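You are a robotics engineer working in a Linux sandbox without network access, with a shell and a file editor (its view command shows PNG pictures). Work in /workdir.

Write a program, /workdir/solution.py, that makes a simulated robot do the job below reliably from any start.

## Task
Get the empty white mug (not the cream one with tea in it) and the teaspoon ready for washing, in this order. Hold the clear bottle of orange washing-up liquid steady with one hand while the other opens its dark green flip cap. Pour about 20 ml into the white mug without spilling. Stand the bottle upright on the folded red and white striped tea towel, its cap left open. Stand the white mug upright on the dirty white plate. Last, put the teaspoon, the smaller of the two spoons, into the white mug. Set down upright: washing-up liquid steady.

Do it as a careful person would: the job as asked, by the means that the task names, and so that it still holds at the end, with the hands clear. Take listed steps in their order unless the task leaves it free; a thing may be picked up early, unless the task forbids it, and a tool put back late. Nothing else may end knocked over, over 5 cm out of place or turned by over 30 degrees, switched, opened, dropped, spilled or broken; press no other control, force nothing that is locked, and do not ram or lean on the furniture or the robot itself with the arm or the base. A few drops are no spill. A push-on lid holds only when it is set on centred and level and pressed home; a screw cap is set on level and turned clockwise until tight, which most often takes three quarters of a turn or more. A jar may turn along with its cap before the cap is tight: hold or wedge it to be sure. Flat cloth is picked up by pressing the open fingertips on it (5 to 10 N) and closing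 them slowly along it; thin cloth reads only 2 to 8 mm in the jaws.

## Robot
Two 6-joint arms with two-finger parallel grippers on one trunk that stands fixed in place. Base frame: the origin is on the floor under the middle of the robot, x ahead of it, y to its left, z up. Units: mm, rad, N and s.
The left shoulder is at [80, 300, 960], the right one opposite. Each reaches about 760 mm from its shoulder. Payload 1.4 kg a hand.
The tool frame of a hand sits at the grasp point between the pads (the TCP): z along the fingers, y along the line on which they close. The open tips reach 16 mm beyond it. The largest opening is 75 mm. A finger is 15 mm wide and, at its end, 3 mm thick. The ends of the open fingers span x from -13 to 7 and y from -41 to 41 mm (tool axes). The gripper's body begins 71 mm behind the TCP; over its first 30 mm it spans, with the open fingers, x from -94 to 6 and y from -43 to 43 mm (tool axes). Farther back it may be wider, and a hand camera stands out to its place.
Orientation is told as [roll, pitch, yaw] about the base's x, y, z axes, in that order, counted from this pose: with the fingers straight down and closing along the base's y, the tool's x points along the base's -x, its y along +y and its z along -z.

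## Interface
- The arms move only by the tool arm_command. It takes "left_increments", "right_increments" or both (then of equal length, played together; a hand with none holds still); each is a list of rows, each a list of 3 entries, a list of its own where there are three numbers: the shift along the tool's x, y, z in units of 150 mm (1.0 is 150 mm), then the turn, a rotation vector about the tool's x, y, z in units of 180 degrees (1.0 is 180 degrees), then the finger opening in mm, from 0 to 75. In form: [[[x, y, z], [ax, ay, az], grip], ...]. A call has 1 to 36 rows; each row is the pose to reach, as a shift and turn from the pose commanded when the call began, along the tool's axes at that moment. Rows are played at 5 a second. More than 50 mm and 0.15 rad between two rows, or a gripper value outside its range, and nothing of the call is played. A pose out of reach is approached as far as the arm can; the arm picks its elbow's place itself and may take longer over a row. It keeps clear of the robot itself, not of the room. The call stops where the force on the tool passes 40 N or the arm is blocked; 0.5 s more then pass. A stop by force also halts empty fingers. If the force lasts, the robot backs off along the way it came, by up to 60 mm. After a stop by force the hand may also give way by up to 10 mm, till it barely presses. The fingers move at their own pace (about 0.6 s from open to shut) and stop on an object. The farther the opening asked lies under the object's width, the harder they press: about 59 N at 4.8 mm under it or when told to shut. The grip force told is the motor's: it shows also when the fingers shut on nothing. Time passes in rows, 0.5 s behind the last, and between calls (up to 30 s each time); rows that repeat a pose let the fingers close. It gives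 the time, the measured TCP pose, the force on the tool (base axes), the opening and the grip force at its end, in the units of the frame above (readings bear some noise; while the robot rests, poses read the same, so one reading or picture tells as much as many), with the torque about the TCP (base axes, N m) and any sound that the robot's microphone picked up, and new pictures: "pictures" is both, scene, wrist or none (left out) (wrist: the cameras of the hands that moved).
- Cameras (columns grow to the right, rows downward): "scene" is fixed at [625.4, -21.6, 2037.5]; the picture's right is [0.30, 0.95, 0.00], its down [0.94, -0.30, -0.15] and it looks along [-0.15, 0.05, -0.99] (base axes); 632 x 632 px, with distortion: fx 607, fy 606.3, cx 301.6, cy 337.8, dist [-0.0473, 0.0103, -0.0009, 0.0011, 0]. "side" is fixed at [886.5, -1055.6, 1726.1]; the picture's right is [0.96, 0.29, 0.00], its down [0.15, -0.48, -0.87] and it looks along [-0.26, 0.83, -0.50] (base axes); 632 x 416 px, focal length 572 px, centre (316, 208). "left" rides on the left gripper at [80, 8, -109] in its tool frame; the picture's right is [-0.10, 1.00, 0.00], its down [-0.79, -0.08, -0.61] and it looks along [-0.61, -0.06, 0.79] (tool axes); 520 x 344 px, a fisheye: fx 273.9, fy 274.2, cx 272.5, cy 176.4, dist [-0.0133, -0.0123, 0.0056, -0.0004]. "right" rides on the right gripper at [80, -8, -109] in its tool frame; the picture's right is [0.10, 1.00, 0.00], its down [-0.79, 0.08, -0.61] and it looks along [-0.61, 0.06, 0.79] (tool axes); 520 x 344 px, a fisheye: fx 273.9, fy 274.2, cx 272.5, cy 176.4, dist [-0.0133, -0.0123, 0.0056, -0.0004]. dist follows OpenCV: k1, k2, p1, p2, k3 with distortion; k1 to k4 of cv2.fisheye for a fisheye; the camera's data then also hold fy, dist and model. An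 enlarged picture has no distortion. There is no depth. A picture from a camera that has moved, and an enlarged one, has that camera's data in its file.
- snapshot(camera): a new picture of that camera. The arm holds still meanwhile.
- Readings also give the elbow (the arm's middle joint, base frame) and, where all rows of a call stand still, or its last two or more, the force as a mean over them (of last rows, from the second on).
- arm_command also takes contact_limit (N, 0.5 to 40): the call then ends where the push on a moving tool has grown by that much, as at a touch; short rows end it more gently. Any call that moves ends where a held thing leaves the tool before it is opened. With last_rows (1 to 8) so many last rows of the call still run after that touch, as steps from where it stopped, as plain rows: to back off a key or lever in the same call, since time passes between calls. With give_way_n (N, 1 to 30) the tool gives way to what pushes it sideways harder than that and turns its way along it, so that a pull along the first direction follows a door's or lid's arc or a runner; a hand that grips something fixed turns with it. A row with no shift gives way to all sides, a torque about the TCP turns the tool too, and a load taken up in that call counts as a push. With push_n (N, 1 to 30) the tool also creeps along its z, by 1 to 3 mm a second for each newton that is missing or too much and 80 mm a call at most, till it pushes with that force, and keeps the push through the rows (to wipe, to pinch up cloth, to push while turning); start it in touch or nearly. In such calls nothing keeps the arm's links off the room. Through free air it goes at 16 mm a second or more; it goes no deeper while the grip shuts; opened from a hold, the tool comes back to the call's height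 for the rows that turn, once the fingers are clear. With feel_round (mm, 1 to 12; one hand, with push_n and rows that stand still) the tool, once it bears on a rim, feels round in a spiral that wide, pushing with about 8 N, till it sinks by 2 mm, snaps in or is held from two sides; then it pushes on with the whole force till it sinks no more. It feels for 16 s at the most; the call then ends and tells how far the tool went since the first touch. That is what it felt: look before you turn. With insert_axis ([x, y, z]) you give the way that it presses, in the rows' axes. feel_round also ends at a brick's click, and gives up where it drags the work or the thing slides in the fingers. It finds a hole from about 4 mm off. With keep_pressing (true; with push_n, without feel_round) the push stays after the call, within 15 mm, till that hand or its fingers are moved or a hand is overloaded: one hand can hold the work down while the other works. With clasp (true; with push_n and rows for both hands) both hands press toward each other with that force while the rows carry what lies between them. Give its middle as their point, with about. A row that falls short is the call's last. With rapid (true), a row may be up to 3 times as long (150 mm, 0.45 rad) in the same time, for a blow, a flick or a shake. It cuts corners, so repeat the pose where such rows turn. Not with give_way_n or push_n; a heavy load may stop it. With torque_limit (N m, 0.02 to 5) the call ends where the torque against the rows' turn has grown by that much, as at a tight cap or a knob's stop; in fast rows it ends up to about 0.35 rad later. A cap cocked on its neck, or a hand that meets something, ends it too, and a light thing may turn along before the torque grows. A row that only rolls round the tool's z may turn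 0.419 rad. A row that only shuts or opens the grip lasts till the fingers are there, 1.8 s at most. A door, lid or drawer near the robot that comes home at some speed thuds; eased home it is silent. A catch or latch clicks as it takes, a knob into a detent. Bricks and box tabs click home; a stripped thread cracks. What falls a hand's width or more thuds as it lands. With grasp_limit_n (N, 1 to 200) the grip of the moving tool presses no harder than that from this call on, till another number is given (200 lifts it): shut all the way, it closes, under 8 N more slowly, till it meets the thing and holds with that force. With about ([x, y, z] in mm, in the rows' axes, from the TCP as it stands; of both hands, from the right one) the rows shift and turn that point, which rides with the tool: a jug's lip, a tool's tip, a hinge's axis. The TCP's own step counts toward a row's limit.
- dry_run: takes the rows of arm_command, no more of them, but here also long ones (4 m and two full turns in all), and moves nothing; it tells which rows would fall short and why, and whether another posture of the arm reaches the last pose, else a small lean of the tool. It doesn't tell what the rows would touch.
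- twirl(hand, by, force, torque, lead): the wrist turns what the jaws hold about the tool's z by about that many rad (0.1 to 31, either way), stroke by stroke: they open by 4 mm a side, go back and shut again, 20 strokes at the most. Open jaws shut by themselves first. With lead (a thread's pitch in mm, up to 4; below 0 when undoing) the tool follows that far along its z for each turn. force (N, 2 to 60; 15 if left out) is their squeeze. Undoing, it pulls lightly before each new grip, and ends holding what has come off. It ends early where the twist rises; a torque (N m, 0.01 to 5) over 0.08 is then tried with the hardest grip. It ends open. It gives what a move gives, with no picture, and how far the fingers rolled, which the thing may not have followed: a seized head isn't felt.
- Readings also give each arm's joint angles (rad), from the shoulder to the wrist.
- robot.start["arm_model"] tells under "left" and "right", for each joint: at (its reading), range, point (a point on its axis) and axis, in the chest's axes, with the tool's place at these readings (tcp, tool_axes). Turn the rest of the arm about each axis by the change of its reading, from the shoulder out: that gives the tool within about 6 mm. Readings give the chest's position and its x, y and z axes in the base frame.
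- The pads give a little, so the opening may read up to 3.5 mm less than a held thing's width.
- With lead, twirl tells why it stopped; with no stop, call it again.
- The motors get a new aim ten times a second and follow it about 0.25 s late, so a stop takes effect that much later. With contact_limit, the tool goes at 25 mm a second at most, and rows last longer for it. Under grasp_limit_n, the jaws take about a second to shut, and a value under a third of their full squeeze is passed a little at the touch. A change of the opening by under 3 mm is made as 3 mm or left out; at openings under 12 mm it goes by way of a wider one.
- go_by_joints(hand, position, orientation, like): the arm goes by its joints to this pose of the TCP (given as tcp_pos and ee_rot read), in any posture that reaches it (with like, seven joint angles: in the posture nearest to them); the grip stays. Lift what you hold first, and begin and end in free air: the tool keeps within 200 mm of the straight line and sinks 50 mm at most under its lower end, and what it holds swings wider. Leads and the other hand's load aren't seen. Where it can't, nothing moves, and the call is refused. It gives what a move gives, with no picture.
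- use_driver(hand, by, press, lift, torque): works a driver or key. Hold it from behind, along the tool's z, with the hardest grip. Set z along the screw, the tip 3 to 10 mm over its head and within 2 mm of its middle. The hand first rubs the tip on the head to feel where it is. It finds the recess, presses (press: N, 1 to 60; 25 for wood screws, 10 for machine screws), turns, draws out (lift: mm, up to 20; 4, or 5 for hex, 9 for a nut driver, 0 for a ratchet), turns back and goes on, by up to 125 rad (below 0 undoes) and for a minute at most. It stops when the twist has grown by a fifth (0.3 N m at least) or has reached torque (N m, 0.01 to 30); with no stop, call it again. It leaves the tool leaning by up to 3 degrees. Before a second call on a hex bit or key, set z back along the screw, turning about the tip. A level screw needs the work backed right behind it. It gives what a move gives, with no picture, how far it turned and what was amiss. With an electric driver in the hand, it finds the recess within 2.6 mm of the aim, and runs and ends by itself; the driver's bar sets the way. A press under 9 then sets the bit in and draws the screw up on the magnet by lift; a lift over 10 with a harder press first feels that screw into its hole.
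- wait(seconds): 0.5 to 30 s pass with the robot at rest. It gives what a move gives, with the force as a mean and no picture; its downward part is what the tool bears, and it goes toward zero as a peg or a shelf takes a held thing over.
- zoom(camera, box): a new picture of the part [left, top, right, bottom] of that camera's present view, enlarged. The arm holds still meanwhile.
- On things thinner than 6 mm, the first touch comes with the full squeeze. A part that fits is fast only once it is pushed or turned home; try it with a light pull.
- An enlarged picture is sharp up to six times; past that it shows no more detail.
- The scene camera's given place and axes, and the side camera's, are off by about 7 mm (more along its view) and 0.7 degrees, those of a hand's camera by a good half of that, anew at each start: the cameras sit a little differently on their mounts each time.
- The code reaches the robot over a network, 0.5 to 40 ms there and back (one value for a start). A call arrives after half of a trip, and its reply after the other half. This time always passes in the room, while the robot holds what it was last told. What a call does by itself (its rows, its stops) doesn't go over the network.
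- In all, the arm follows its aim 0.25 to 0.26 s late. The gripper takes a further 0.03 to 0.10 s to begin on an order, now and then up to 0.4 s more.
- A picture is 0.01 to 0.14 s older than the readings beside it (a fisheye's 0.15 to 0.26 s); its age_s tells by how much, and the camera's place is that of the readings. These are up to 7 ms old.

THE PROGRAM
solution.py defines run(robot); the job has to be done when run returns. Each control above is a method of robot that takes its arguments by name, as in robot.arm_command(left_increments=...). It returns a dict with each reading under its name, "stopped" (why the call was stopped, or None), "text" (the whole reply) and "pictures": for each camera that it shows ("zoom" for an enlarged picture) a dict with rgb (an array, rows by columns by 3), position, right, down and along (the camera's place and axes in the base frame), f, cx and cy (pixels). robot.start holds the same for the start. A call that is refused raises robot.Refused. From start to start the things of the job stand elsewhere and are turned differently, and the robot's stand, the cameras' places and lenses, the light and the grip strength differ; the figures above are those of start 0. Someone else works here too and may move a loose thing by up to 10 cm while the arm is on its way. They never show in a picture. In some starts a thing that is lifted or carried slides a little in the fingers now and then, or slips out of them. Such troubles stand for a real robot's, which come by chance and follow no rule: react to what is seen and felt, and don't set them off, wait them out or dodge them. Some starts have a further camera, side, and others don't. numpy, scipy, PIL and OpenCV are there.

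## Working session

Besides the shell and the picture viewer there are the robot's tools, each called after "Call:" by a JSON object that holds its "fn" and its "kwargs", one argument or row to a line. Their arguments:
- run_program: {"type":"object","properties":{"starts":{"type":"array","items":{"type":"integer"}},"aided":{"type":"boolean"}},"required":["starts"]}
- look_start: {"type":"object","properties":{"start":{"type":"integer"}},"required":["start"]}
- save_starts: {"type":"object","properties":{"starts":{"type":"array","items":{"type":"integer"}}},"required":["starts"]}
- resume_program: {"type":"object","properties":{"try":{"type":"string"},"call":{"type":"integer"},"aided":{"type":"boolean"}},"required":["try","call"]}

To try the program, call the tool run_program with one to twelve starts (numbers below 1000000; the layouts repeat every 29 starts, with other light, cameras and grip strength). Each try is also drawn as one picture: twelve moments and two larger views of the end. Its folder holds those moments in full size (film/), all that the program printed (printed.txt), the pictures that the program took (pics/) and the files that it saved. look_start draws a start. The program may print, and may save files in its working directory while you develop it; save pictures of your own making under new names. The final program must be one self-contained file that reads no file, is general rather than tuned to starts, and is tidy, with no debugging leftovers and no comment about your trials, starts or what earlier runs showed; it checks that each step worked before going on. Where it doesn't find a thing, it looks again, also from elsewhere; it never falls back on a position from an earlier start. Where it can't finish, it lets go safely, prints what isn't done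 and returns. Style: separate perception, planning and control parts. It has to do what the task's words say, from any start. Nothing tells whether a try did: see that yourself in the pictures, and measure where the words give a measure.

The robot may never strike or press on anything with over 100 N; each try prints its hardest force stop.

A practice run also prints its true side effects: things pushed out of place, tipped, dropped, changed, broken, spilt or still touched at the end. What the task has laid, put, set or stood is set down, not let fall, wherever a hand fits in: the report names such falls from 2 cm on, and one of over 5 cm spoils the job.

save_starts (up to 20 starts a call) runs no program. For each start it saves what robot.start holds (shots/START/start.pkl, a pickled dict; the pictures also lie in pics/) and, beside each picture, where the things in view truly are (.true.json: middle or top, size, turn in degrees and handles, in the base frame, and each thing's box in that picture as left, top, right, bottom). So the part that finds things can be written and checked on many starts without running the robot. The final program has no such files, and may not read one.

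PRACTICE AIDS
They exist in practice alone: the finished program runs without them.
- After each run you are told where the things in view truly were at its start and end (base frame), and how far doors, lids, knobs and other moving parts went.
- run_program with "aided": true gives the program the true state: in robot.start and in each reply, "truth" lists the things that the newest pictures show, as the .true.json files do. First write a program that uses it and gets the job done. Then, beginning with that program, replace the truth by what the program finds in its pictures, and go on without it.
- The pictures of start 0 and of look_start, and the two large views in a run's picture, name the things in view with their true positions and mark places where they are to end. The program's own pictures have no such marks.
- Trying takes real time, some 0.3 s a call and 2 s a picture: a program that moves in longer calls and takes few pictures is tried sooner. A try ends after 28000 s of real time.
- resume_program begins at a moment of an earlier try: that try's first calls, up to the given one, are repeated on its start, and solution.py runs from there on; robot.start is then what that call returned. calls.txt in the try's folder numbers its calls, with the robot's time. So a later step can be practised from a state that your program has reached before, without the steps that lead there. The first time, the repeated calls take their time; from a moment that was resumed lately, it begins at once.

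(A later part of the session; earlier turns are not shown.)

```bash
cd /workdir && wc -l src/*.py && cat src/50_job.py
```

```text
  189 src/10_head.py
  710 src/20_perception.py
  426 src/30_planning.py
  232 src/40_control.py
  303 src/50_job.py
 1860 total
# ======================================================================================
# The job
# ======================================================================================

ROUNDS = 8
WEIGHT = {"bottle": 2.9, "mug": 2.6, "spoon": 0.0}
HELD_WIDTH = {"bottle": (26, 52), "mug": (1.0, 12), "spoon": (2.2, 13)}
# How far a thing creeps on ahead of the hand as the soft wrist gives way over it.
CREEP = {"bottle": 1.0, "mug": 10.0, "spoon": 0.0}
SQUEEZE = {"bottle": 200, "mug": 200, "spoon": 14}
LID_WIDTH, LID_OPEN = (24, 30.2), rad(105)
DOSE, FLOW = 20.0, 8.5
READY_TILT, POURING_TILT = rad(72), rad(108)
LOOKOUTS = np.array([[swivel, 0.1, 1.2, 1.3, np.pi / 2, 0.0] for swivel in (0.4, -0.2)])


class Job:
    def __init__(self, robot):
        self.link = Link(robot)
        self.arms = self.link.arms
        self.eyes = Eyes(self.link, self.arms)
        self.scene = self.eyes.scene
        self.planner = Planner(self.scene, self.arms)
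        self.pours, self.mouth_before_spoon = 0, None

    def run(self):
        for arm in self.arms:
            with suppress(Trouble):
                arm.glide(shift(-30, 0, 125) @ arm.pose, BRISK)
                arm.follow(np.linspace(arm.joints, PARKED, 30), BRISK)
        for _ in range(ROUNDS):
            try:
                self.clear_hands()
                self.survey()
                if self.undone():
                    self.calibrate()
                for _ in range(8):
                    if not self.undone():
                        return
                    self.undone()[0][1]()
            except Trouble as trouble:
                print(f"Looking again, as {trouble}.")
                self.planner.unrest += 0.15
        self.give_up()

    def give_up(self):
        try:
            self.clear_hands()
        except Trouble as trouble:
            print(f"The hands could not be cleared, as {trouble}.")
        print("Not done:", "; ".join(step for step, _ in self.undone()))

    def undone(self):
        scene = self.scene
        poured = self.pours > 1 or self.pours == 1 and scene.liquid_in_mug is not False
        steps = [("open the cap", scene.lid_angle > LID_OPEN, self.open_cap),
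                 ("pour into the mug", poured, self.pour),
                 ("stand the bottle on the towel", self.stands("bottle", "towel", 55),
                  lambda: self.stand("bottle", "towel")),
                 ("stand the mug on the plate", self.stands("mug", "plate", 22), lambda: self.stand("mug", "plate")),
                 ("put the teaspoon into the mug", scene.spoon_in_mug, self.put_spoon_in)]
        return [(step, action) for step, done, action in steps if not done]

    def stands(self, name, support, tolerance):
        return ({name, support} <= set(self.scene.poses) and self.holder(name) is None
                and self.scene.distance(name, support) < tolerance)

    def holder(self, name):
        return next((arm for arm in self.arms if arm.held == name), None)

    # --- The steps

    def open_cap(self):
        planner = self.planner
        holder, (station, yaw) = self.hold("bottle", planner.opening, then=planner.pour)
        if not np.allclose(station, self.scene.poses["bottle"]):
            self.set_down(holder, station)
        opener = planner.other(holder)

        def move(name):
            return lid_moves(self.scene.poses["bottle"], yaw)[LID_MOVES.index(name)]
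        opener.fingers(LID_OPENING)
        self.look_at(opener, "bottle", move("poised"))
        self.go(opener, move("poised"))
        self.eyes.sight(opener, "cap")
        opener.settle(move("poised"))
        if self.scene.lid_angle < rad(40):
            opener.glide(move("pinch"), GENTLE)
            self.eyes.sight(opener, "cap")
            self.pinch_lid(opener, move("pinch"))
            bottle = self.scene.poses["bottle"]
            arc = hinged(np.linspace(0, LID_LIFT - self.scene.lid_angle / 2, 12))
            with suppress(Stopped):
                opener.trace(bottle @ arc @ inverse(bottle) @ opener.pose, GENTLE, free=False)
            opener.fingers(LID_OPENING)
        opener.glide(move("behind"), GENTLE)
        opener.glide(move("swept"), GENTLE, free=False)
        opener.glide(move("withdrawn"))
        self.scene.lid_angle = LID_OPEN
        self.go(opener, PARKED)
        self.eyes.look_at_lid()

    @staticmethod
    def pinch_lid(arm, hand):
        """Shut the fingers on the lid. Too low they meet the wider collar, and too high nothing."""
        for _ in range(5):
            arm.settle(hand, 1.2)
            arm.fingers(0)
            if LID_WIDTH[0] < arm.gap < LID_WIDTH[1]:
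                return
            hand = shift(z=2 if arm.gap > LID_WIDTH[0] else -3) @ hand
            arm.fingers(LID_OPENING)
        raise Trouble("the fingers missed the lid")

    def pour(self):
        arm, spot = self.hold("bottle", self.planner.pour, then=self.planner.standing_on("bottle", "towel"))
        beside = inverse(self.scene.poses["mug"]) @ spot

        def hands(tilts):
            return pouring(self.scene.poses["mug"] @ beside, np.asarray(tilts)) @ arm.grasp
        self.carry(arm, pouring(spot, np.zeros(1))[0])
        self.eyes.confirm("mug", self.robot_balls())
        try:
            arm.trace(hands(np.linspace(0, rad(58), 20)))
            self.eyes.watch_pouring(arm)
            arm.settle(hands([READY_TILT])[0], 4)
            ramp = np.linspace(READY_TILT, POURING_TILT, 4)
            tilts = [*ramp[1:], *[POURING_TILT] * (round(5 * DOSE / FLOW) - 3), *ramp[-2:0:-1]]
            self.pours, self.scene.liquid_in_mug = self.pours + 1, None
            with suppress(Stopped):
                arm.beat(hands([*tilts, *np.linspace(READY_TILT, 0, 16)]))
        finally:
            tilt = np.arccos(min((arm.pose @ inverse(arm.grasp))[2, 2], 1.0))
            arm.trace(hands(np.linspace(min(tilt, READY_TILT), 0, 25)))
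        self.eyes.look_for_liquid(self.robot_balls())

    def stand(self, name, support):
        arm, spot = self.hold(name, self.planner.standing_on(name, support))
        self.set_down(arm, spot, support)
        self.let_go(arm)
        self.survey()

    def put_spoon_in(self):
        mouth = self.eyes.mug_mouth()
        arm, way = self.hold("spoon", self.planner.insert)
        over, inside = spoon_in_mug(self.scene.poses["mug"], *way)
        self.carry(arm, over)
        arm.settle(over @ arm.grasp)
        self.eyes.confirm("mug", self.robot_balls())
        arm.glide(inside @ arm.grasp, GENTLE, free=False)
        self.mouth_before_spoon = mouth
        arm.release(OPENING["spoon"])
        arm.glide(poised("spoon in mug", inside @ arm.grasp))
        self.go(arm, PARKED)
        self.survey()

    # --- Handling things

    def hold(self, name, task, then=None):
        """Get a hold that serves a task, by way of new grasps where need be. Gives the arm and the task's plan."""
        for _ in range(4):
            arm, grasp, spot = self.planner.next_hold(name, task, then)
            if not arm.held:
                self.grip(arm, name, grasp)
            if spot is not None:
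                self.set_down(arm, spot)
                self.let_go(arm)
                self.survey()
            elif choice := task(arm, grasp):
                return arm, choice.plan
        raise Trouble(f"the {name} has been taken too often")

    def grip(self, arm, name, grasp):
        def hand():
            return self.scene.poses[name] @ grasp
        arm.fingers(self.planner.finger_opening(arm, name, grasp))
        self.look_at(arm, name, hand())
        self.go(arm, poised(name, hand()))
        part = "cap" if by_collar(grasp) else name
        self.eyes.sight(arm, part)
        arm.settle(poised(name, hand()))
        if name == "spoon":
            arm.touch_down(hand(), 6, 6)
            arm.fingers(14)
            arm.bear_down(10)
        else:
            arm.glide(hand(), GENTLE)
            if name == "bottle":
                self.eyes.sight(arm, part)
            arm.settle(hand())
        arm.fingers(0, SQUEEZE[name])
        if not HELD_WIDTH[name][0] < arm.gap < HELD_WIDTH[name][1]:
            raise Trouble(f"the fingers missed the {name}")
        arm.take(name, grasp)

    def lift(self, arm):
        if not arm.lifted:
            arm.lifted = True
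            arm.weight_centre = transform(inverse(arm.grasp), 55 * UP)
            raised = shift(z=LIFT) @ self.scene.poses[arm.held] @ arm.grasp
            arm.glide(raised, GENTLE, weight=WEIGHT[arm.held])
            arm.settle(raised, 5)

    def carry(self, arm, goal):
        self.lift(arm)
        start = arm.pose @ inverse(arm.grasp)
        if arm.held == "spoon" and min(start[2, 2], goal[2, 2]) < 0.9:
            self.go(arm, goal @ arm.grasp)
        else:
            arm.follow(self.planner.carrying_way(arm, start, goal), BRISK if arm.laden else STEADY)
        self.scene.poses[arm.held] = goal

    def set_down(self, arm, spot, support=None):
        ahead = (spot @ arm.grasp)[:2, 2]
        spot = shift(*-CREEP[arm.held] * ahead) @ spot
        self.carry(arm, shift(z=LIFT) @ spot)
        if support:
            self.eyes.confirm(support, self.robot_balls())
        arm.settle(shift(z=LIFT) @ spot @ arm.grasp, 5)
        arm.touch_down(spot @ arm.grasp, 14)
        arm.bear_down(1)
        arm.lifted = False
        self.scene.poses[arm.held] = self.scene.supported(arm.pose @ inverse(arm.grasp))

    def let_go(self, arm):
        arm.release(OPENING[arm.held])
        self.withdraw(arm)

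    def withdraw(self, arm):
        arm.glide(self.planner.retreat(arm), GENTLE)
        self.go(arm, PARKED)

    def clear_hands(self):
        """Put down what is held and park both arms, an empty one first."""
        for arm in sorted(self.arms, key=lambda arm: arm.held is not None):
            if arm.held:
                if arm.lifted and not arm.slipped:
                    self.set_down(arm, self.planner.rest(arm))
                elif arm.lifted and arm.gap > 20:
                    arm.touch_down(shift(z=-50) @ arm.pose, 50)
                    arm.bear_down(1)
                self.let_go(arm)
            elif length(arm.joints - PARKED) > 0.2:
                arm.fingers(arm.opening or 40 + 35 * (arm.gap > 15))
                self.withdraw(arm)

    # --- Moving and looking

    def go(self, arm, goal):
        """Move through free air to joint angles or to a hand pose."""
        arm.follow(self.planner.free_way(arm, goal if goal.ndim == 1 else arm.model.solve(goal)[0]), BRISK)

    def robot_balls(self):
        return np.vstack([arm_balls(arm.model, arm.joints, arm.gap, (arm.held, arm.grasp) if arm.held else None)
                          for arm in self.arms])

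    def survey(self):
        """Find the things, with both arms parked, and see what is in the mug."""
        self.eyes.renew_overview()
        for name in ("plate", "towel", "bottle", "mug"):
            self.search(name)
        if self.mouth_before_spoon is not None:
            self.eyes.look_for_spoon_in_mug(self.mouth_before_spoon)
            self.mouth_before_spoon = None
        if self.scene.spoon_in_mug:
            self.scene.poses["spoon"] = spoon_in_mug(self.scene.poses["mug"], *np.zeros(4))[1]
        else:
            self.eyes.look_for_liquid(self.robot_balls())
            self.search("spoon")
        self.eyes.map_worktop(self.robot_balls())

    def search(self, name):
        """Look for a thing from above, and else from the hands' lookouts, high over the worktop."""
        if self.eyes.find(name):
            return
        for arm, lookout in product(self.arms, LOOKOUTS):
            arm.follow(np.linspace(arm.joints, lookout, 30), BRISK)
            found = self.eyes.find(name, arm)
            arm.follow(np.linspace(arm.joints, PARKED, 30), BRISK)
            if found:
                self.eyes.find(name)
                return
        raise Trouble(f"the {name} is not to be seen")

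    def look_at(self, arm, name, then):
        viewpoint = self.planner.viewpoint(arm, name, then)
        if not viewpoint:
            raise Trouble(f"the {arm.side} hand finds no place to look at the {name} from")
        self.go(arm, viewpoint.plan)
        self.eyes.sight(arm, name)

    def calibrate(self):
        """Bring each arm into agreement with the scene camera, by a look at the plate or the mug."""
        self.eyes.forget_calibration()
        for arm in self.arms:
            nearest = min(("plate", "mug"), key=lambda name: length(place_of(self.scene.poses[name]) - arm.model.origin))
            if self.planner.viewpoint(arm, nearest, arm.pose):
                self.look_at(arm, nearest, arm.pose)
                self.go(arm, PARKED)


def run(robot):
    Job(robot).run()
```

```bash
cd /workdir && sed -n 1,360p src/20_perception.py
```

```text
# ======================================================================================
# Perception: finding the things in pictures
# ======================================================================================

CELL, OUTLINE_ERROR = 2.0, 0.35
GRID = np.stack(np.meshgrid(np.arange(-200, 1000, CELL), np.arange(-950, 950, CELL), indexing="ij"), -1)


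def camera_pose(picture):
    pose = shift(*picture["position"])
    pose[:3, :3] = np.transpose([picture["right"], picture["down"], picture["along"]])
    return pose


def look_up(image, pixels, border=cv2.BORDER_REPLICATE):
    """Interpolated values of an image at pixels [..., (column, row)]."""
    count = pixels.size // 2
    maps = np.zeros((count // 1024 + 1, 1024, 2), np.float32)
    maps.reshape(-1, 2)[:count] = pixels.reshape(-1, 2)
    values = cv2.remap(image, maps, None, cv2.INTER_LINEAR, borderMode=border)
    return values.reshape(-1, *image.shape[2:])[:count].reshape(pixels.shape[:-1] + image.shape[2:])


def blur(image, sigma):
    return cv2.GaussianBlur(np.asarray(image, np.float32), (0, 0), sigma)


def gradients(image):
    return [cv2.Sobel(image, cv2.CV_32F, *order) / 8 for order in ((1, 0), (0, 1))]


def disc(radius):
    return cv2.getStructuringElement(cv2.MORPH_ELLIPSE, (2 * int(radius / CELL) + 1,) * 2)


def brightness(colour):
    return colour.mean(-1)


def tealness(colour):
    return colour[..., 1] - colour[..., 0] - abs(colour[..., 1] - colour[..., 2])


def redness(colour):
    return colour[..., 0] - colour[..., 1:].max(-1)


def warmth(colour):
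    return colour[..., 0] - colour[..., 2]


def middle_of(outline, pose):
    return transform(pose, outline.mean((0, 1)))


def spread(sideways, upward=0.0, yaw=0.0, tilt=0.0):
    """The covariance of a twist."""
    return np.diag(np.maximum([sideways, sideways, upward, tilt, tilt, yaw], 1e-6) ** 2)


@dataclass
class Sighting:
    """A thing's pose as fitted, and the twist about centre that led there from the pose expected."""
    pose: np.ndarray
    score: float
    centre: np.ndarray = None
    twist: np.ndarray = None
    information: np.ndarray = None
    lid: float = None


class View:
    """A picture, in logarithmic colours, with the camera that took it."""

    def __init__(self, picture, camera=None):
        self.picture = picture
        self.camera = camera_pose(picture) if camera is None else camera
        self.colour = np.log(picture["rgb"].astype(np.float32) + 12)
        self.size = np.array(self.colour.shape[1::-1])
        self.softened = {}

    def project(self, points):
        x, y, z = np.moveaxis((points - place_of(self.camera)) @ self.camera[:3, :3], -1, 0)
        model, k = self.picture.get("model"), self.picture.get("dist")
        if model == "fisheye":
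            off_axis = np.hypot(x, y) + 1e-9
            angle = np.arctan2(off_axis, z)
            gain = angle * np.polyval([*k[::-1], 1], angle ** 2) / off_axis
            x, y = x * gain, y * gain
        else:
            x, y = x / np.maximum(z, 1), y / np.maximum(z, 1)
            if k is not None:
                square = np.minimum(x * x + y * y, 2)
                gain = 1 + k[0] * square + k[1] * square ** 2 + 2 * k[2] * y + 2 * k[3] * x
                x, y = x * gain + k[3] * square, y * gain + k[2] * square
        return np.stack([self.picture["cx"] + self.picture["f"] * x,
                         self.picture["cy"] + self.picture.get("fy", self.picture["f"]) * y], -1)

    def scale(self, point):
        """Pixels per mm at a point."""
        return self.picture["f"] / length(point - place_of(self.camera))

    def shows(self, points):
        pixels = self.project(points)
        return ((pixels > 1) & (pixels < self.size - 2)).all(-1)

    def colours(self, points):
        return look_up(self.colour, self.project(points))

    def box(self, point, radius):
        """The part of the picture to enlarge for a look at a point's surroundings."""
        half = np.clip(radius * self.scale(point), self.size[0] / 12, self.size[1] / 2 - 1)
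        centre = np.clip(self.project(point), half, self.size - half)
        return [int(value) for value in (*(centre - half), *(centre + half))]

    @cached_property
    def edges(self):
        """Each pixel's edge direction as a doubled angle, of length up to one."""
        across, down = gradients(blur(self.colour, 1.0))
        field = np.dstack([(down ** 2 - across ** 2).sum(-1), -2 * (across * down).sum(-1)])
        return field / ((across ** 2 + down ** 2).sum(-1, keepdims=True) + 0.035 ** 2)

    def only(self, pixels):
        """This view with the edges of these pixels alone."""
        view = View(self.picture, self.camera)
        view.edges = self.edges * pixels[..., None]
        return view

    def agreement(self, outline, poses, tolerance=1.0):
        """How well an outline [n, 2, 3] lies on the picture's edges (up to one) at each of the poses."""
        if tolerance not in self.softened:
            self.softened[tolerance] = blur(self.edges, tolerance)
        start, end = (self.project(transform(poses, outline[:, i])) for i in (0, 1))
        edges = look_up(self.softened[tolerance], (start + end) / 2, cv2.BORDER_CONSTANT)
        dx, dy = np.moveaxis(end - start, -1, 0)
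        alike = (edges[..., 0] * (dx * dx - dy * dy) + edges[..., 1] * 2 * dx * dy) / (dx * dx + dy * dy + 1e-6)
        return alike.mean(-1)

    def fit(self, outline, pose, covariance):
        """Shift and turn a thing, whose twist has this covariance, till its outline lies on the edges."""
        random, draws, reach = np.random.default_rng(0), np.zeros((1, 6)), 1.4
        root, centre = np.linalg.cholesky(covariance).T, middle_of(outline, pose)
        tolerance = self.scale(centre) * np.sqrt(covariance.diagonal().max()) / 4
        for count, shrink in [(4000, 0.4)] + [(500, 0.66)] * 10:
            draws = np.vstack([draws, random.choice(draws, count) + random.normal(0, reach, (count, 6))])
            merits = self.agreement(outline, nudged(pose, centre, draws @ root), max(tolerance, 1.0))
            draws = draws[np.argsort(0.003 * (draws ** 2).sum(-1) - merits)[:25]]
            reach, tolerance = reach * shrink, tolerance * 0.7
        found = nudged(pose, centre, draws[0] @ root)
        return Sighting(found, float(self.agreement(outline, found)), centre, draws[0] @ root,
                        self.information(outline, found))

    def information(self, outline, pose):
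        """The inverse covariance of a twist that was fitted with this outline."""
        ends = self.project(transform(pose, outline.reshape(-1, 3))).reshape(-1, 2, 2)
        normals = (ends[:, 1] - ends[:, 0])[:, ::-1] * [1, -1]
        middles, centre, steps = outline.mean(1), middle_of(outline, pose), np.array([1, 1, 1, 0.01, 0.01, 0.01])
        moves = self.project(transform(nudged(pose, centre, np.diag(steps)), middles)) - ends.mean(1)
        rates = (moves * normals).sum(-1) / (length(normals) + 1e-9)
        rates /= steps[:, None] * self.scale(centre) * OUTLINE_ERROR
        return rates @ rates.T / len(outline)


# --- Outlines: short strokes along the edges that a thing shows, in its own frame


def ring(radius, height, count=48):
    angles = np.linspace(0, 2 * np.pi, count, endpoint=False)
    return np.stack([radius * np.cos(angles), radius * np.sin(angles), np.full(count, float(height))], -1)


def bottle_body():
    oval = np.sign(ring(1, 1)) * abs(ring(1, 1)) ** 0.8
    return np.vstack([oval * section for section in BOTTLE_SECTIONS])


def strokes(corners, count, closed=True, drawn=np.asarray):
    """A chain of corners cut into strokes that are equally long as drawn."""
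    corners = np.array([*corners, corners[0]] if closed else corners, float)
    along = np.concatenate([[0], np.cumsum(length(np.diff(drawn(corners), axis=0)))])
    points = np.stack([np.interp(np.linspace(0, along[-1], count + 1), along, axis) for axis in corners.T], -1)
    return np.stack([points[:-1], points[1:]], 1)


def silhouette(view, pose, points, count):
    """The outline of a convex body."""
    def drawn(corners):
        return view.project(transform(pose, corners)).astype(np.float32)
    return strokes(points[cv2.convexHull(drawn(points), returnPoints=False).ravel()], count, drawn=drawn)


def hinged(angle):
    """The lid's motion in the bottle's frame."""
    return shift(0, HINGE_OFFSET, COLLAR_TOP) @ turn("x", -angle) @ shift(0, -HINGE_OFFSET, -COLLAR_TOP)


def lid_outline(view, bottle, angle):
    lid = np.vstack([ring(LID_RADIUS, COLLAR_TOP), ring(LID_RADIUS, LID_TOP - 1.2)])
    return silhouette(view, bottle, transform(hinged(angle), lid), 24)


def cap_outline(view, bottle):
    """The collar as seen from above."""
    collar = np.vstack([ring(FLANGE_RADIUS, COLLAR_FOOT), ring(COLLAR_RADIUS, COLLAR_TOP)])
    return np.vstack([silhouette(view, bottle, collar, 24), strokes(ring(COLLAR_RADIUS, COLLAR_TOP), 24)])


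def bottle_outline(view, bottle, lid_angle):
    tab = [(x * TAB_HALF_WIDTH, y, LID_TOP) for x, y in ((-1, -9), (-1, -TAB_REACH), (1, -TAB_REACH), (1, -9))]
    parts = [silhouette(view, bottle, bottle_body(), 40), cap_outline(view, bottle),
             lid_outline(view, bottle, lid_angle), strokes(transform(hinged(lid_angle), tab), 32)]
    return np.vstack(parts + [strokes(ring(SPOUT_RADIUS, COLLAR_TOP), 16)] * int(lid_angle > rad(90)))


def near_side(view, bottle, radius, height):
    """The half of a ring round the bottle's axis that faces the camera."""
    eye = transform(inverse(bottle), place_of(view.camera))
    return transform(turn("z", np.arctan2(eye[1], eye[0]) - rad(82.5)), ring(radius, height)[:23])


def collar_side_outline(view, bottle):
    foot, top = near_side(view, bottle, COLLAR_RADIUS, 197.8), near_side(view, bottle, 14.5, 213.9)
    return np.vstack([strokes(np.vstack([foot, top[::-1]]), 72), strokes(ring(15.7, 192.7), 30)])


def cap_side_outline(view, bottle, lid_angle):
    top = near_side(view, bottle, 11.9, 221.6)
    shut_lid = strokes([top[0] - 4 * UP, *top, top[-1] - 4 * UP], 36, closed=False)
    return np.vstack([collar_side_outline(view, bottle)] + [shut_lid] * int(lid_angle < rad(20)))


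def flank_outline(view, bottle):
    """The two edges of the bottle's body as seen from the side."""
    eye, section = transform(inverse(bottle), place_of(view.camera)), bottle_body()[:48]
    bearings = wrap(np.arctan2(*(section - eye).T[1::-1]) - np.arctan2(-eye[1], -eye[0]))
    return np.vstack([strokes([section[edge] + 6 * UP, section[edge] + 156 * UP], 60, closed=False)
                      for edge in (bearings.argmin(), bearings.argmax())])


def finger_outline(opening):
    corners = np.array([(7.8, 23.3, -53), (7, 7.3, -12.5), (6.5, 3.1, 14.6), (6.5, 0, 14.6), (-3.6, 0, 14.6),
                        (-16.5, 0, 0), (-36.4, 0, -33)])
    edge = strokes(corners + [0, opening / 2, 0], 60, closed=False)
    return np.vstack([edge, edge * [1, -1, 1]])


def plate_outline():
    return strokes(ring(PLATE_RADIUS - 0.5, PLATE_RIM - 1), 96)


def rim_outline():
    return np.vstack([strokes(ring(radius, MUG_HEIGHT - 1.5), 48) for radius in (MUG_RADIUS, MUG_BORE)])


def towel_corners():
    return transform(turn("z", np.pi / 4), ring(TOWEL_SIDE / np.sqrt(2), TOWEL_HEIGHT - 4, 4))


def spoon_corners():
    side = np.array([(-70, 1.5, 2), (-67, 4.1, 2), (-45, 3.9, 4), (-20, 3.3, 8), (8, 1.9, 12), (18, 2.3, 12),
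                     (23, 3.6, 11), (28, 9.0, 10), (36, 13.5, 10), (45, 14.5, 10), (55, 12.8, 10), (64, 8.5, 10),
                     (70, 2.5, 10)])
    return np.vstack([side, side[::-1] * [1, -1, 1]])


# --- The search of the whole worktop


def cells(points):
    """Where points lie in the grid, as (column, row)."""
    return ((points[..., :2] - GRID[0, 0]) / CELL)[..., ::-1]


def grid_points(height):
    return np.dstack([GRID, np.full(GRID.shape[:2], WORKTOP + height)])


def stencil(corners, yaw=0.0):
    """A shape drawn to the grid's scale, weighted by its perimeter."""
    pixels = transform(turn("z", yaw), corners)[:, 1::-1] / CELL
    half = int(length(pixels).max()) + 2
    fine = cv2.fillPoly(np.zeros((8 * half + 4,) * 2, np.float32), [np.int32((pixels + half + 0.5) * 4)], 1.0)
    shape = cv2.resize(fine, (2 * half + 1,) * 2, interpolation=cv2.INTER_AREA)
    return shape / cv2.arcLength(np.float32(pixels), True)


def match_map(feature, stencils):
    """For each cell, the share of the best stencil's border along which the feature falls outward."""
    across, down = gradients(blur(feature, 0.7))
    size = np.hypot(across, down) + 0.05
    outflow = -gradients(across / size)[0] - gradients(down / size)[1]
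    scores = np.array([cv2.filter2D(outflow, -1, shape) for shape in stencils])
    return scores.max(0), scores.argmax(0)


def peaks(scores, count):
    """The best cells within the arms' range, at least 30 mm apart."""
    in_range = np.hypot(GRID[..., 0] - 60, abs(GRID[..., 1]) - 300) < 900
    rows, columns = np.nonzero((scores == cv2.dilate(scores, disc(30))) & in_range)
    best = np.argsort(-scores[rows, columns])[:count]
    return list(zip(rows[best], columns[best]))


def find_plate(view):
    scores, _ = match_map(brightness(view.colours(grid_points(PLATE_RIM))), [stencil(ring(PLATE_RADIUS, 0))])
    cell = peaks(scores, 1)[0]
    return Sighting(view.fit(plate_outline(), standing(*GRID[cell]), spread(3)).pose, scores[cell])


def find_towel(view):
    red = np.uint8(redness(view.colours(grid_points(TOWEL_HEIGHT - 3))) > 0.45)
    cloth = cv2.morphologyEx(red, cv2.MORPH_CLOSE, disc(14)).astype(np.float32)
    yaws = np.arange(0, np.pi / 2, rad(5))
    stencils = [stencil(towel_corners(), yaw) for yaw in yaws]
    scores, best = match_map(cloth, stencils)
    cover = np.max([cv2.filter2D(cloth, -1, shape / shape.sum()) for shape in stencils], 0)
    cell = peaks(scores / 4 + cover, 1)[0]
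    return Sighting(standing(*GRID[cell], yaws[best[cell]]), cover[cell])


def spot_bottle(view, _):
    """Where the dark green cap is."""
    teal = tealness(view.colours(grid_points(COLLAR_TOP)))
    scores = cv2.filter2D(teal.clip(0, 0.3), -1, disc(14) / disc(14).sum())
    return [standing(*GRID[cell]) for cell in peaks(scores, 1)]


def spot_mug(view, poses):
    """The rim of a mug's size that is most nearly as white as the plate's and has no dark tea inside."""
    plate_rim = transform(poses["plate"], ring(PLATE_RADIUS - 9, PLATE_RIM - 3))
    if not view.shows(plate_rim).all():
        return []
    white = np.median(view.colours(plate_rim), 0)
    band = np.vstack([ring(MUG_RADIUS + 1, 0)[[*range(48), 0]], ring(MUG_BORE - 2, 0)[[0, *range(47, -1, -1)]]])
    scores, _ = match_map(brightness(view.colours(grid_points(MUG_HEIGHT))), [stencil(band)])
    ranked = []
    for cell in peaks(scores, 8):
        mug = view.fit(strokes(ring(MUG_RADIUS, MUG_HEIGHT), 48), standing(*GRID[cell]), spread(3))
        rim, inside = (np.median(view.colours(transform(mug.pose, ring(radius, MUG_HEIGHT))), 0) - white
                       for radius in (MUG_RADIUS - 2, 16))
        dullness = max(-0.1 - brightness(rim), 0) + max(-1.1 - brightness(inside), 0)
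        ranked.append((mug.score - 3 * abs(warmth(rim)) - 2 * dullness, mug.pose))
    return [pose for merit, pose in sorted(ranked, key=lambda entry: -entry[0])[:1] if merit > 0.1]


def find_worktop(view):
    """Each cell's distance beyond the front edge: the line where the warm floor gives way to the cool stone."""
    seen = view.shows(grid_points(0))
    slope = np.stack(gradients(blur(warmth(view.colours(grid_points(0))), 2))[::-1], -1)[seen]
    fall, places = -slope / (length(slope)[:, None] + 0.01), GRID[seen]
    strong = length(fall) > 0.3
    lines = []
    for normal in ring(1, 0, 720)[np.r_[-160:160], :2]:
        votes = np.bincount((places[strong] @ normal / 4).clip(0).astype(int), fall[strong] @ normal)[40:160]
        lines.append((votes.max(), *normal, 4 * (np.argmax(votes) + 40.5)))
    _, x, y, distance = max(lines)
    return GRID @ [x, y] - distance


def along_sight(view, points, height=WORKTOP):
```

```bash
cd /workdir && sed -n 360,710p src/20_perception.py
```

```text
def along_sight(view, points, height=WORKTOP):
    """Where the lines of sight to points cross a height."""
    eye = place_of(view.camera)
    return (eye + (points - eye) * (eye[2] - height) / np.maximum(eye[2] - points[:, 2:], 1))[:, :2]


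def covered(view, points):
    """The cells that a convex body hides or covers in the picture."""
    corners = cv2.convexHull(np.int32(cells(along_sight(view, points))))
    return cv2.fillConvexPoly(np.zeros(GRID.shape[:2], np.uint8), corners, 1)


def beside(view, poses, margin=12):
    """The cells in view where none of these things is seen."""
    taken = np.max([covered(view, hull_of(name, pose)) for name, pose in poses.items()], 0)
    return view.shows(grid_points(0)) & (cv2.dilate(taken, disc(margin)) == 0)


def find_clutter(view, searched):
    """The searched cells that other things take up. Marks too small to be things are left out."""
    across, down = gradients(blur(view.colours(grid_points(0)), 0.8))
    steepness = np.sqrt((across ** 2 + down ** 2).sum(-1))
    grain = cv2.medianBlur(np.uint8(steepness.clip(0, 0.04) * 5000), 45) / 5000
    edges = np.uint8((steepness > np.maximum(3.6 * grain, 0.06)) & searched)
    labels, _ = ndimage.label(cv2.morphologyEx(edges, cv2.MORPH_CLOSE, disc(4)))
    spans = [max(side.stop - side.start for side in box) * CELL for box in ndimage.find_objects(labels)]
    return ndimage.binary_fill_holes(np.array([0, *spans])[labels] > 72)


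def spot_spoon(view, poses):
    """The likeliest places of the teaspoon. Longer cutlery runs on beyond the shape's ends."""
    others = {name: pose for name, pose in poses.items() if name != "spoon"}
    on_worktop = find_worktop(view) > 10
    colour = view.colours(grid_points(8))
    contrast = colour - cv2.medianBlur(np.uint8(colour * 45), 35) / np.float32(45)
    feature = np.minimum(abs(brightness(contrast)) + 2 * abs(warmth(contrast)), 0.45)
    yaws = np.arange(0, 2 * np.pi, rad(4))
    scores, best = match_map(feature, [stencil(spoon_corners(), yaw) for yaw in yaws])
    feature *= beside(view, others) & on_worktop
    beyond = np.array([(x, y, 0) for x in range(76, 100, 2) for y in range(-14, 15, 2)])
    ranked = []
    for cell in peaks(scores * (beside(view, others, 0) & on_worktop), 20):
        spoon = standing(*GRID[cell], yaws[best[cell]])
        ends = look_up(feature, cells(transform(spoon @ turn("z", np.array([0, np.pi])), beyond)))
        profiles = ends.reshape(2, 12, 15).mean(1)
        running_on = (profiles[:, 3:-3].max(1) - profiles.min(1)).max()
        strayed = length(place_of(spoon - poses.get("spoon", spoon))) > 140
        ranked.append((scores[cell] - running_on - 0.15 * strayed, spoon))
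    return [pose for _, pose in sorted(ranked, key=lambda entry: -entry[0])[:6]]


# --- Close looks


def measure_bottle(view, guess, play=np.pi):
    """The bottle's pose, turned by play at most from the guess, and its lid's angle."""
    from_green = ndimage.distance_transform_edt(blur(tealness(view.colour), 2) < 0.08)
    by_green = view.only(from_green < 6 * view.scale(transform(guess, COLLAR_TOP * UP)))
    guess = by_green.fit(cap_outline(view, guess), guess, spread(16)).pose
    guess = view.fit(cap_outline(view, guess), guess, spread(1.5)).pose
    turned, sightings = guess @ turn("z", np.arange(-play, play, rad(4))), []
    for lid in rad([0, 15, 30, 45, 60, 80, 100, 120, 132, 143]):
        best = max(turned, key=lambda pose: view.agreement(bottle_outline(view, pose, lid), pose, 2.0))
        for pose in best @ turn("z", np.array([0, np.pi] if lid < rad(20) and play > 2 else [0])):
            sightings.append(replace(view.fit(bottle_outline(view, pose, lid), pose, spread(1, yaw=0.05)), lid=lid))
    return max(sightings, key=lambda sighting: sighting.score)


def measure_mug(view, guess):
    mug = view.fit(rim_outline(), guess, spread(5))
    turned = mug.pose @ turn("z", np.arange(0, 2 * np.pi, rad(3)))
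    sides = np.vstack([strokes([(44, y, 82), (56, y, 84), (68, y, 78)], 8, closed=False) for y in (-6.5, 6.5)])
    top, left, right = (brightness(view.colours(transform(turned, sides[:8, 0] * [1, y, 1]))) for y in (0, -2, 2))
    standing_out = np.minimum(top - left, 0.4).mean(-1) + np.minimum(top - right, 0.4).mean(-1)
    return Sighting(turned[np.argmax(view.agreement(sides, turned, 2.0) + standing_out)], mug.score)


def measure_spoon(view, guess):
    """The teaspoon's pose. Its outline also fits along other cutlery, but not with the bowl, or worse than a larger one."""
    outline = strokes(spoon_corners(), 130)
    spoon = view.fit(outline, guess, spread(5, yaw=0.06))
    bowl = view.agreement(outline[outline[:, 0, 0] > 23], spoon.pose)
    larger = max(view.fit(outline * LARGER_SPOON_LENGTH / SPOON_LENGTH, spoon.pose @ shift(x), spread(4, yaw=0.03)).score
                 for x in (-24, 24))
    return replace(spoon, score=min(spoon.score, 1.3 * bowl) * (spoon.score > larger))


def mouth_of(view, mug):
    """The colours at points all over the mug's mouth."""
    points = np.vstack([ring(radius, MUG_HEIGHT, 3 * radius) for radius in range(2, 34, 2)])
    return look_up(blur(view.colour, 2), view.project(place_of(mug) + points))


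def mug_floor(view, mug):
    """Points of the mug's floor that the camera sees through its mouth."""
    points = transform(mug, np.vstack([ring(radius, MUG_FLOOR + 4) for radius in (8, 16, 22, 28, 33)]))
    in_mouth = along_sight(view, points, place_of(mug)[2] + MUG_HEIGHT)
    return points[length(in_mouth - place_of(mug)[:2]) < MUG_BORE - 4]


def outline_of(part, view, pose, lid_angle=0.0):
    """What a thing, or the bottle's cap, is known by where it is expected."""
    outline = {"bottle": lambda: np.vstack([flank_outline(view, pose), collar_side_outline(view, pose)[::2]]),
               "cap": lambda: cap_side_outline(view, pose, lid_angle),
               "towel": lambda: strokes(towel_corners(), 96), "spoon": lambda: strokes(spoon_corners(), 130),
               "mug": rim_outline, "plate": plate_outline}[part]()
    return outline[view.shows(transform(pose, outline[:, 0]))]


def shadow_of(view, balls):
    """The cells that these balls (x, y, z, radius) hide from the camera."""
    eye, shadow = place_of(view.camera), np.zeros(GRID.shape[:2], np.uint8)
    for ball, centre in zip(balls, cells(along_sight(view, balls[:, :3]))):
        gain = (eye[2] - WORKTOP) / (eye[2] - ball[2])
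        cv2.circle(shadow, np.int32(centre), int((ball[3] + 20) * gain / CELL), 1, -1)
    return shadow


def unhidden(view, points, balls):
    return look_up(shadow_of(view, balls), cells(along_sight(view, points))) == 0


def hull_of(name, pose):
    """Points whose convex hull holds a thing."""
    points = {"bottle": np.vstack([bottle_body(), ring(32, LID_TOP)]),
              "mug": np.vstack([ring(MUG_RADIUS, 0), ring(MUG_RADIUS, MUG_HEIGHT), [(80, 0, 20), (80, 0, 85)]]),
              "plate": ring(PLATE_RADIUS, PLATE_RIM), "towel": towel_corners() * 1.03, "spoon": spoon_corners()}[name]
    return transform(pose, points)


# --- What the robot knows of the room


@dataclass
class Scene:
    """The job's things, and for each cell its distance to other things and to the bare worktop's border.
    liquid_in_mug is None while that is not known."""
    poses: dict = field(default_factory=dict)
    lid_angle: float = 0.0
    liquid_in_mug: bool = None
    spoon_in_mug: bool = False
    clutter: np.ndarray = None
    bare: np.ndarray = None

    def distance(self, name, other):
        return length(place_of(self.poses[name] - self.poses[other])[:2])

    def supported(self, pose):
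        """The pose, upright, at the height of what lies under it."""
        heights = [height for name, height in SUPPORT_HEIGHT.items()
                   if length(place_of(pose - self.poses[name])[:2]) < 75]
        return standing(*place_of(pose)[:2], yaw_of(pose), WORKTOP + max(heights, default=0))


class Calibration:
    """A Kalman filter for the scene camera's offset and for the zeros of both arms' joints."""

    OFFSET, ZEROS = np.array([20.0, 20.0]), np.array([0.015, 0.02, 0.02, 0.045, 0.045, 0.045])
    THING = spread(3.0, 1.0, 0.03, 0.005)
    DRIFT, GATE = 0.2, 45.0

    def __init__(self, models):
        self.models = models
        self.covariance = np.diag(np.concatenate([self.OFFSET, self.ZEROS, self.ZEROS]) ** 2)
        for model in models:
            model.offset, model.zero = np.zeros(3), np.zeros(6)

    def slots(self, model):
        return 2 + 6 * self.models.index(model) + np.arange(6)

    def loosen(self, model, share=1.0):
        """The zeros change a little with the arm's posture."""
        self.covariance[self.slots(model), self.slots(model)] += (share * self.DRIFT * self.ZEROS) ** 2

    def effects(self, model, joints, point):
        """How each unknown shifts and turns a point that rides with the hand."""
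        effects = np.eye(6, 14) * [[1], [1], [0], [0], [0], [0]]
        effects[:, self.slots(model)] = model.jacobian(joints, transform(inverse(model.pose(joints)), point)).T
        return effects

    def doubt(self, model, joints, point):
        """The covariance of the twist by which a thing at that point may seem to be off."""
        effects = self.effects(model, joints, point)
        return effects @ self.covariance @ effects.T + self.THING

    def learn(self, model, joints, sighting, held=False):
        """Take in a sighting of a standing thing by the hand's camera, or of a held one by the scene camera.
        Gives the twist by which the thing itself is taken to be off, or None for a sighting that cannot be."""
        effects = self.effects(model, joints, sighting.centre) * (1 if held else -1)
        expected = effects @ self.covariance @ effects.T + self.THING
        weights = np.linalg.solve(np.eye(6) + sighting.information @ expected, sighting.information)
        if sighting.twist @ weights @ sighting.twist > self.GATE:
            return None
        gain = self.covariance @ effects.T @ weights
        change = gain @ sighting.twist
        self.covariance -= gain @ effects @ self.covariance
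        for each in self.models:
            each.offset = each.offset + [*change[:2], 0]
            each.zero = each.zero + change[self.slots(each)]
        return self.THING @ weights @ sighting.twist


class Eyes:
    """Takes the pictures and keeps the scene and the calibration up to date."""

    LEAST_SCORE = {"plate": 0.4, "towel": 0.6, "bottle": 0.38, "mug": 0.44, "spoon": 0.37}
    # How a thing is spotted in an overview and measured in an enlarged picture, and the height to centre that on.
    CLOSE_LOOKS = {"bottle": (spot_bottle, measure_bottle, 150), "mug": (spot_mug, measure_mug, 70),
                   "spoon": (spot_spoon, measure_spoon, 0)}

    def __init__(self, link, arms):
        self.link, self.arms = link, arms
        self.scene, self.scores = Scene(), {}
        self.overview = View(link.readings["pictures"]["scene"])
        self.calibration = Calibration([arm.model for arm in arms])
        self.lenses = {arm: link.readings["pictures"][arm.side] for arm in arms}
        self.mounts = {arm: self.find_mount(arm, self.lenses[arm]) for arm in arms}

    @staticmethod
    def find_mount(arm, picture):
        """The hand camera's true pose in the tool's frame, from where it sees the fingers."""
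        told = inverse(arm.nominal.pose(arm.joints)) @ camera_pose(picture)
        fingers = View(picture, told).fit(finger_outline(arm.gap), np.eye(4), spread(4, 4, 0.007, 0.007))
        return inverse(fingers.pose) @ told if fingers.score > 0.4 else told

    def picture(self, camera):
        return self.link.call("snapshot", camera=camera)["pictures"][camera]

    def close_up(self, point, radius=100):
        return View(self.link.call("zoom", camera="scene", box=self.overview.box(point, radius))["pictures"]["zoom"])

    def hand_view(self, arm, point=None, radius=42):
        """What a hand's camera sees once the arm is at rest; enlarged round a point if one is given."""
        self.link.call("wait", seconds=0.5)
        camera = arm.pose @ self.mounts[arm]
        if point is None:
            return View(self.picture(arm.side), camera)
        box = View(self.lenses[arm], camera).box(point, radius)
        return View(self.link.call("zoom", camera=arm.side, box=box)["pictures"]["zoom"], camera)

    def renew_overview(self):
        self.overview = View(self.picture("scene"))

    def forget_calibration(self):
        self.calibration = Calibration(self.calibration.models)

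    def note(self, name, sighting):
        """Take a sighting into the scene if it is good enough, and tell whether it is."""
        if sighting.score < self.LEAST_SCORE[name]:
            return False
        self.scene.poses[name], self.scores[name] = sighting.pose, sighting.score
        if sighting.lid is not None:
            self.scene.lid_angle = sighting.lid
        return True

    def measure(self, name, guess, arm=None):
        _, measure, height = self.CLOSE_LOOKS[name]
        point = transform(guess, height * UP)
        return measure(self.close_up(point) if arm is None else self.hand_view(arm, point, 100), guess)

    def find(self, name, arm=None):
        """Look for a thing where it was last and then all over, from above or with a hand's camera."""
        scene, view = self.scene, self.overview if arm is None else self.hand_view(arm)
        if name not in self.CLOSE_LOOKS:
            return self.note(name, {"plate": find_plate, "towel": find_towel}[name](view))

        def guesses():
            if name in scene.poses and arm is None:
                yield scene.poses[name]
            yield from map(scene.supported, self.CLOSE_LOOKS[name][0](view, scene.poses))
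        sightings, certain = [], max(self.LEAST_SCORE[name] + 0.1, 0.85 * self.scores.get(name, 0))
        for guess in guesses():
            sightings.append(self.measure(name, guess, arm))
            if sightings[-1].score > certain:
                break
        return bool(sightings) and self.note(name, max(sightings, key=lambda sighting: sighting.score))

    def map_worktop(self, robot_balls):
        """Note what else is on the worktop, and where it is bare."""
        view, worktop = self.overview, find_worktop(self.overview)
        open_to_view = shadow_of(view, robot_balls) == 0
        clutter = find_clutter(view, (worktop > 10) & open_to_view & beside(view, self.scene.poses))
        bare = (worktop > 0) & open_to_view & view.shows(grid_points(0)) & ~clutter
        self.scene.clutter, self.scene.bare = (np.float32(ndimage.distance_transform_edt(region) * CELL)
                                               for region in (~clutter, bare))

    def look_at_lid(self):
        """Note how far the held bottle's lid is open."""
        bottle = self.scene.poses["bottle"]
        seen = measure_bottle(self.close_up(transform(bottle, 150 * UP)), bottle, rad(16))
        if seen.score < 0.3:
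            raise Trouble("the lid is not to be seen")
        self.scene.poses["bottle"], self.scene.lid_angle = seen.pose, seen.lid

    def look_for_liquid(self, robot_balls):
        """Note whether there is liquid in the mug, if enough of its floor shows. Glare may whiten most of it."""
        if self.scene.liquid_in_mug:
            return
        mug = self.scene.poses["mug"]
        view = self.close_up(transform(mug, 70 * UP))
        floor, rim = mug_floor(view, mug), transform(mug, ring(MUG_RADIUS - 1.6, MUG_HEIGHT))
        floor, rim = (points[unhidden(view, points, robot_balls)] for points in (floor, rim))
        if len(floor) > 10 and len(rim) > 10 and view.agreement(rim_outline(), mug, 2.0) > 0.15:
            floor, rim = (look_up(blur(warmth(view.colour), 2), view.project(points)) for points in (floor, rim))
            self.scene.liquid_in_mug = bool(np.percentile(floor, 95) - np.median(rim) > 0.2)

    def mug_mouth(self):
        mug = self.scene.poses["mug"]
        return mouth_of(self.close_up(transform(mug, 70 * UP)), mug)

    def look_for_spoon_in_mug(self, mouth_before):
        """Note whether something has come into the mug's mouth."""
        change = self.mug_mouth() - mouth_before
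        self.scene.spoon_in_mug = np.mean(abs(change - np.median(change, 0)).max(-1) > 0.3) > 0.015

    def confirm(self, name, robot_balls):
        """Make sure that what the robot does not hide of a thing is still where it was in the overview."""
        view, pose = View(self.picture("scene")), self.scene.poses[name]
        outline = outline_of(name, view, pose)
        outline = outline[unhidden(view, transform(pose, outline[:, 0]), robot_balls)]
        if len(outline) > 24 and view.agreement(outline, pose, 1.5) < 0.5 * self.overview.agreement(outline, pose, 1.5):
            raise Trouble(f"the {name} has been moved")

    def watch_pouring(self, arm):
        """Look from above at the mug and at the tilted bottle's cap beside it."""
        bottle = arm.pose @ inverse(arm.grasp)
        view = self.close_up((transform(bottle, COLLAR_TOP * UP) + transform(self.scene.poses["mug"], MUG_HEIGHT * UP)) / 2)
        mug = view.fit(rim_outline(), self.scene.poses["mug"], spread(4))
        if mug.score < 0.25:
            raise Trouble("the mug is not where it was")
        self.scene.poses["mug"] = mug.pose
        cap = view.fit(np.vstack([cap_outline(view, bottle), lid_outline(view, bottle, self.scene.lid_angle)]), bottle,
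                       spread(7, 5, 0.04, 0.04))
        if cap.score < 0.25:
            raise Trouble("the bottle's cap is not where it should be")
        arm.grasp = inverse(shift(*cap.twist[:2]) @ bottle) @ arm.pose

    def sight(self, arm, part):
        """Look at a standing thing with a hand's camera, and bring hand and thing into agreement."""
        name = "bottle" if part == "cap" else part
        pose = self.scene.poses[name]
        view = self.hand_view(arm, transform(pose, 207 * UP) if part == "cap" else None)
        outline = outline_of(part, view, pose, self.scene.lid_angle)
        self.calibration.loosen(arm.model)
        seen = view.fit(outline, pose, self.calibration.doubt(arm.model, arm.joints, middle_of(outline, pose)))
        error = self.calibration.learn(arm.model, arm.joints, seen) if seen.score > 0.3 else None
        if error is None:
            raise Trouble(f"the {arm.side} hand does not see the {part} where it was")
        self.scene.poses[name] = nudged(pose, seen.centre, error * [1, 1, 1, 0, 0, 1])
```

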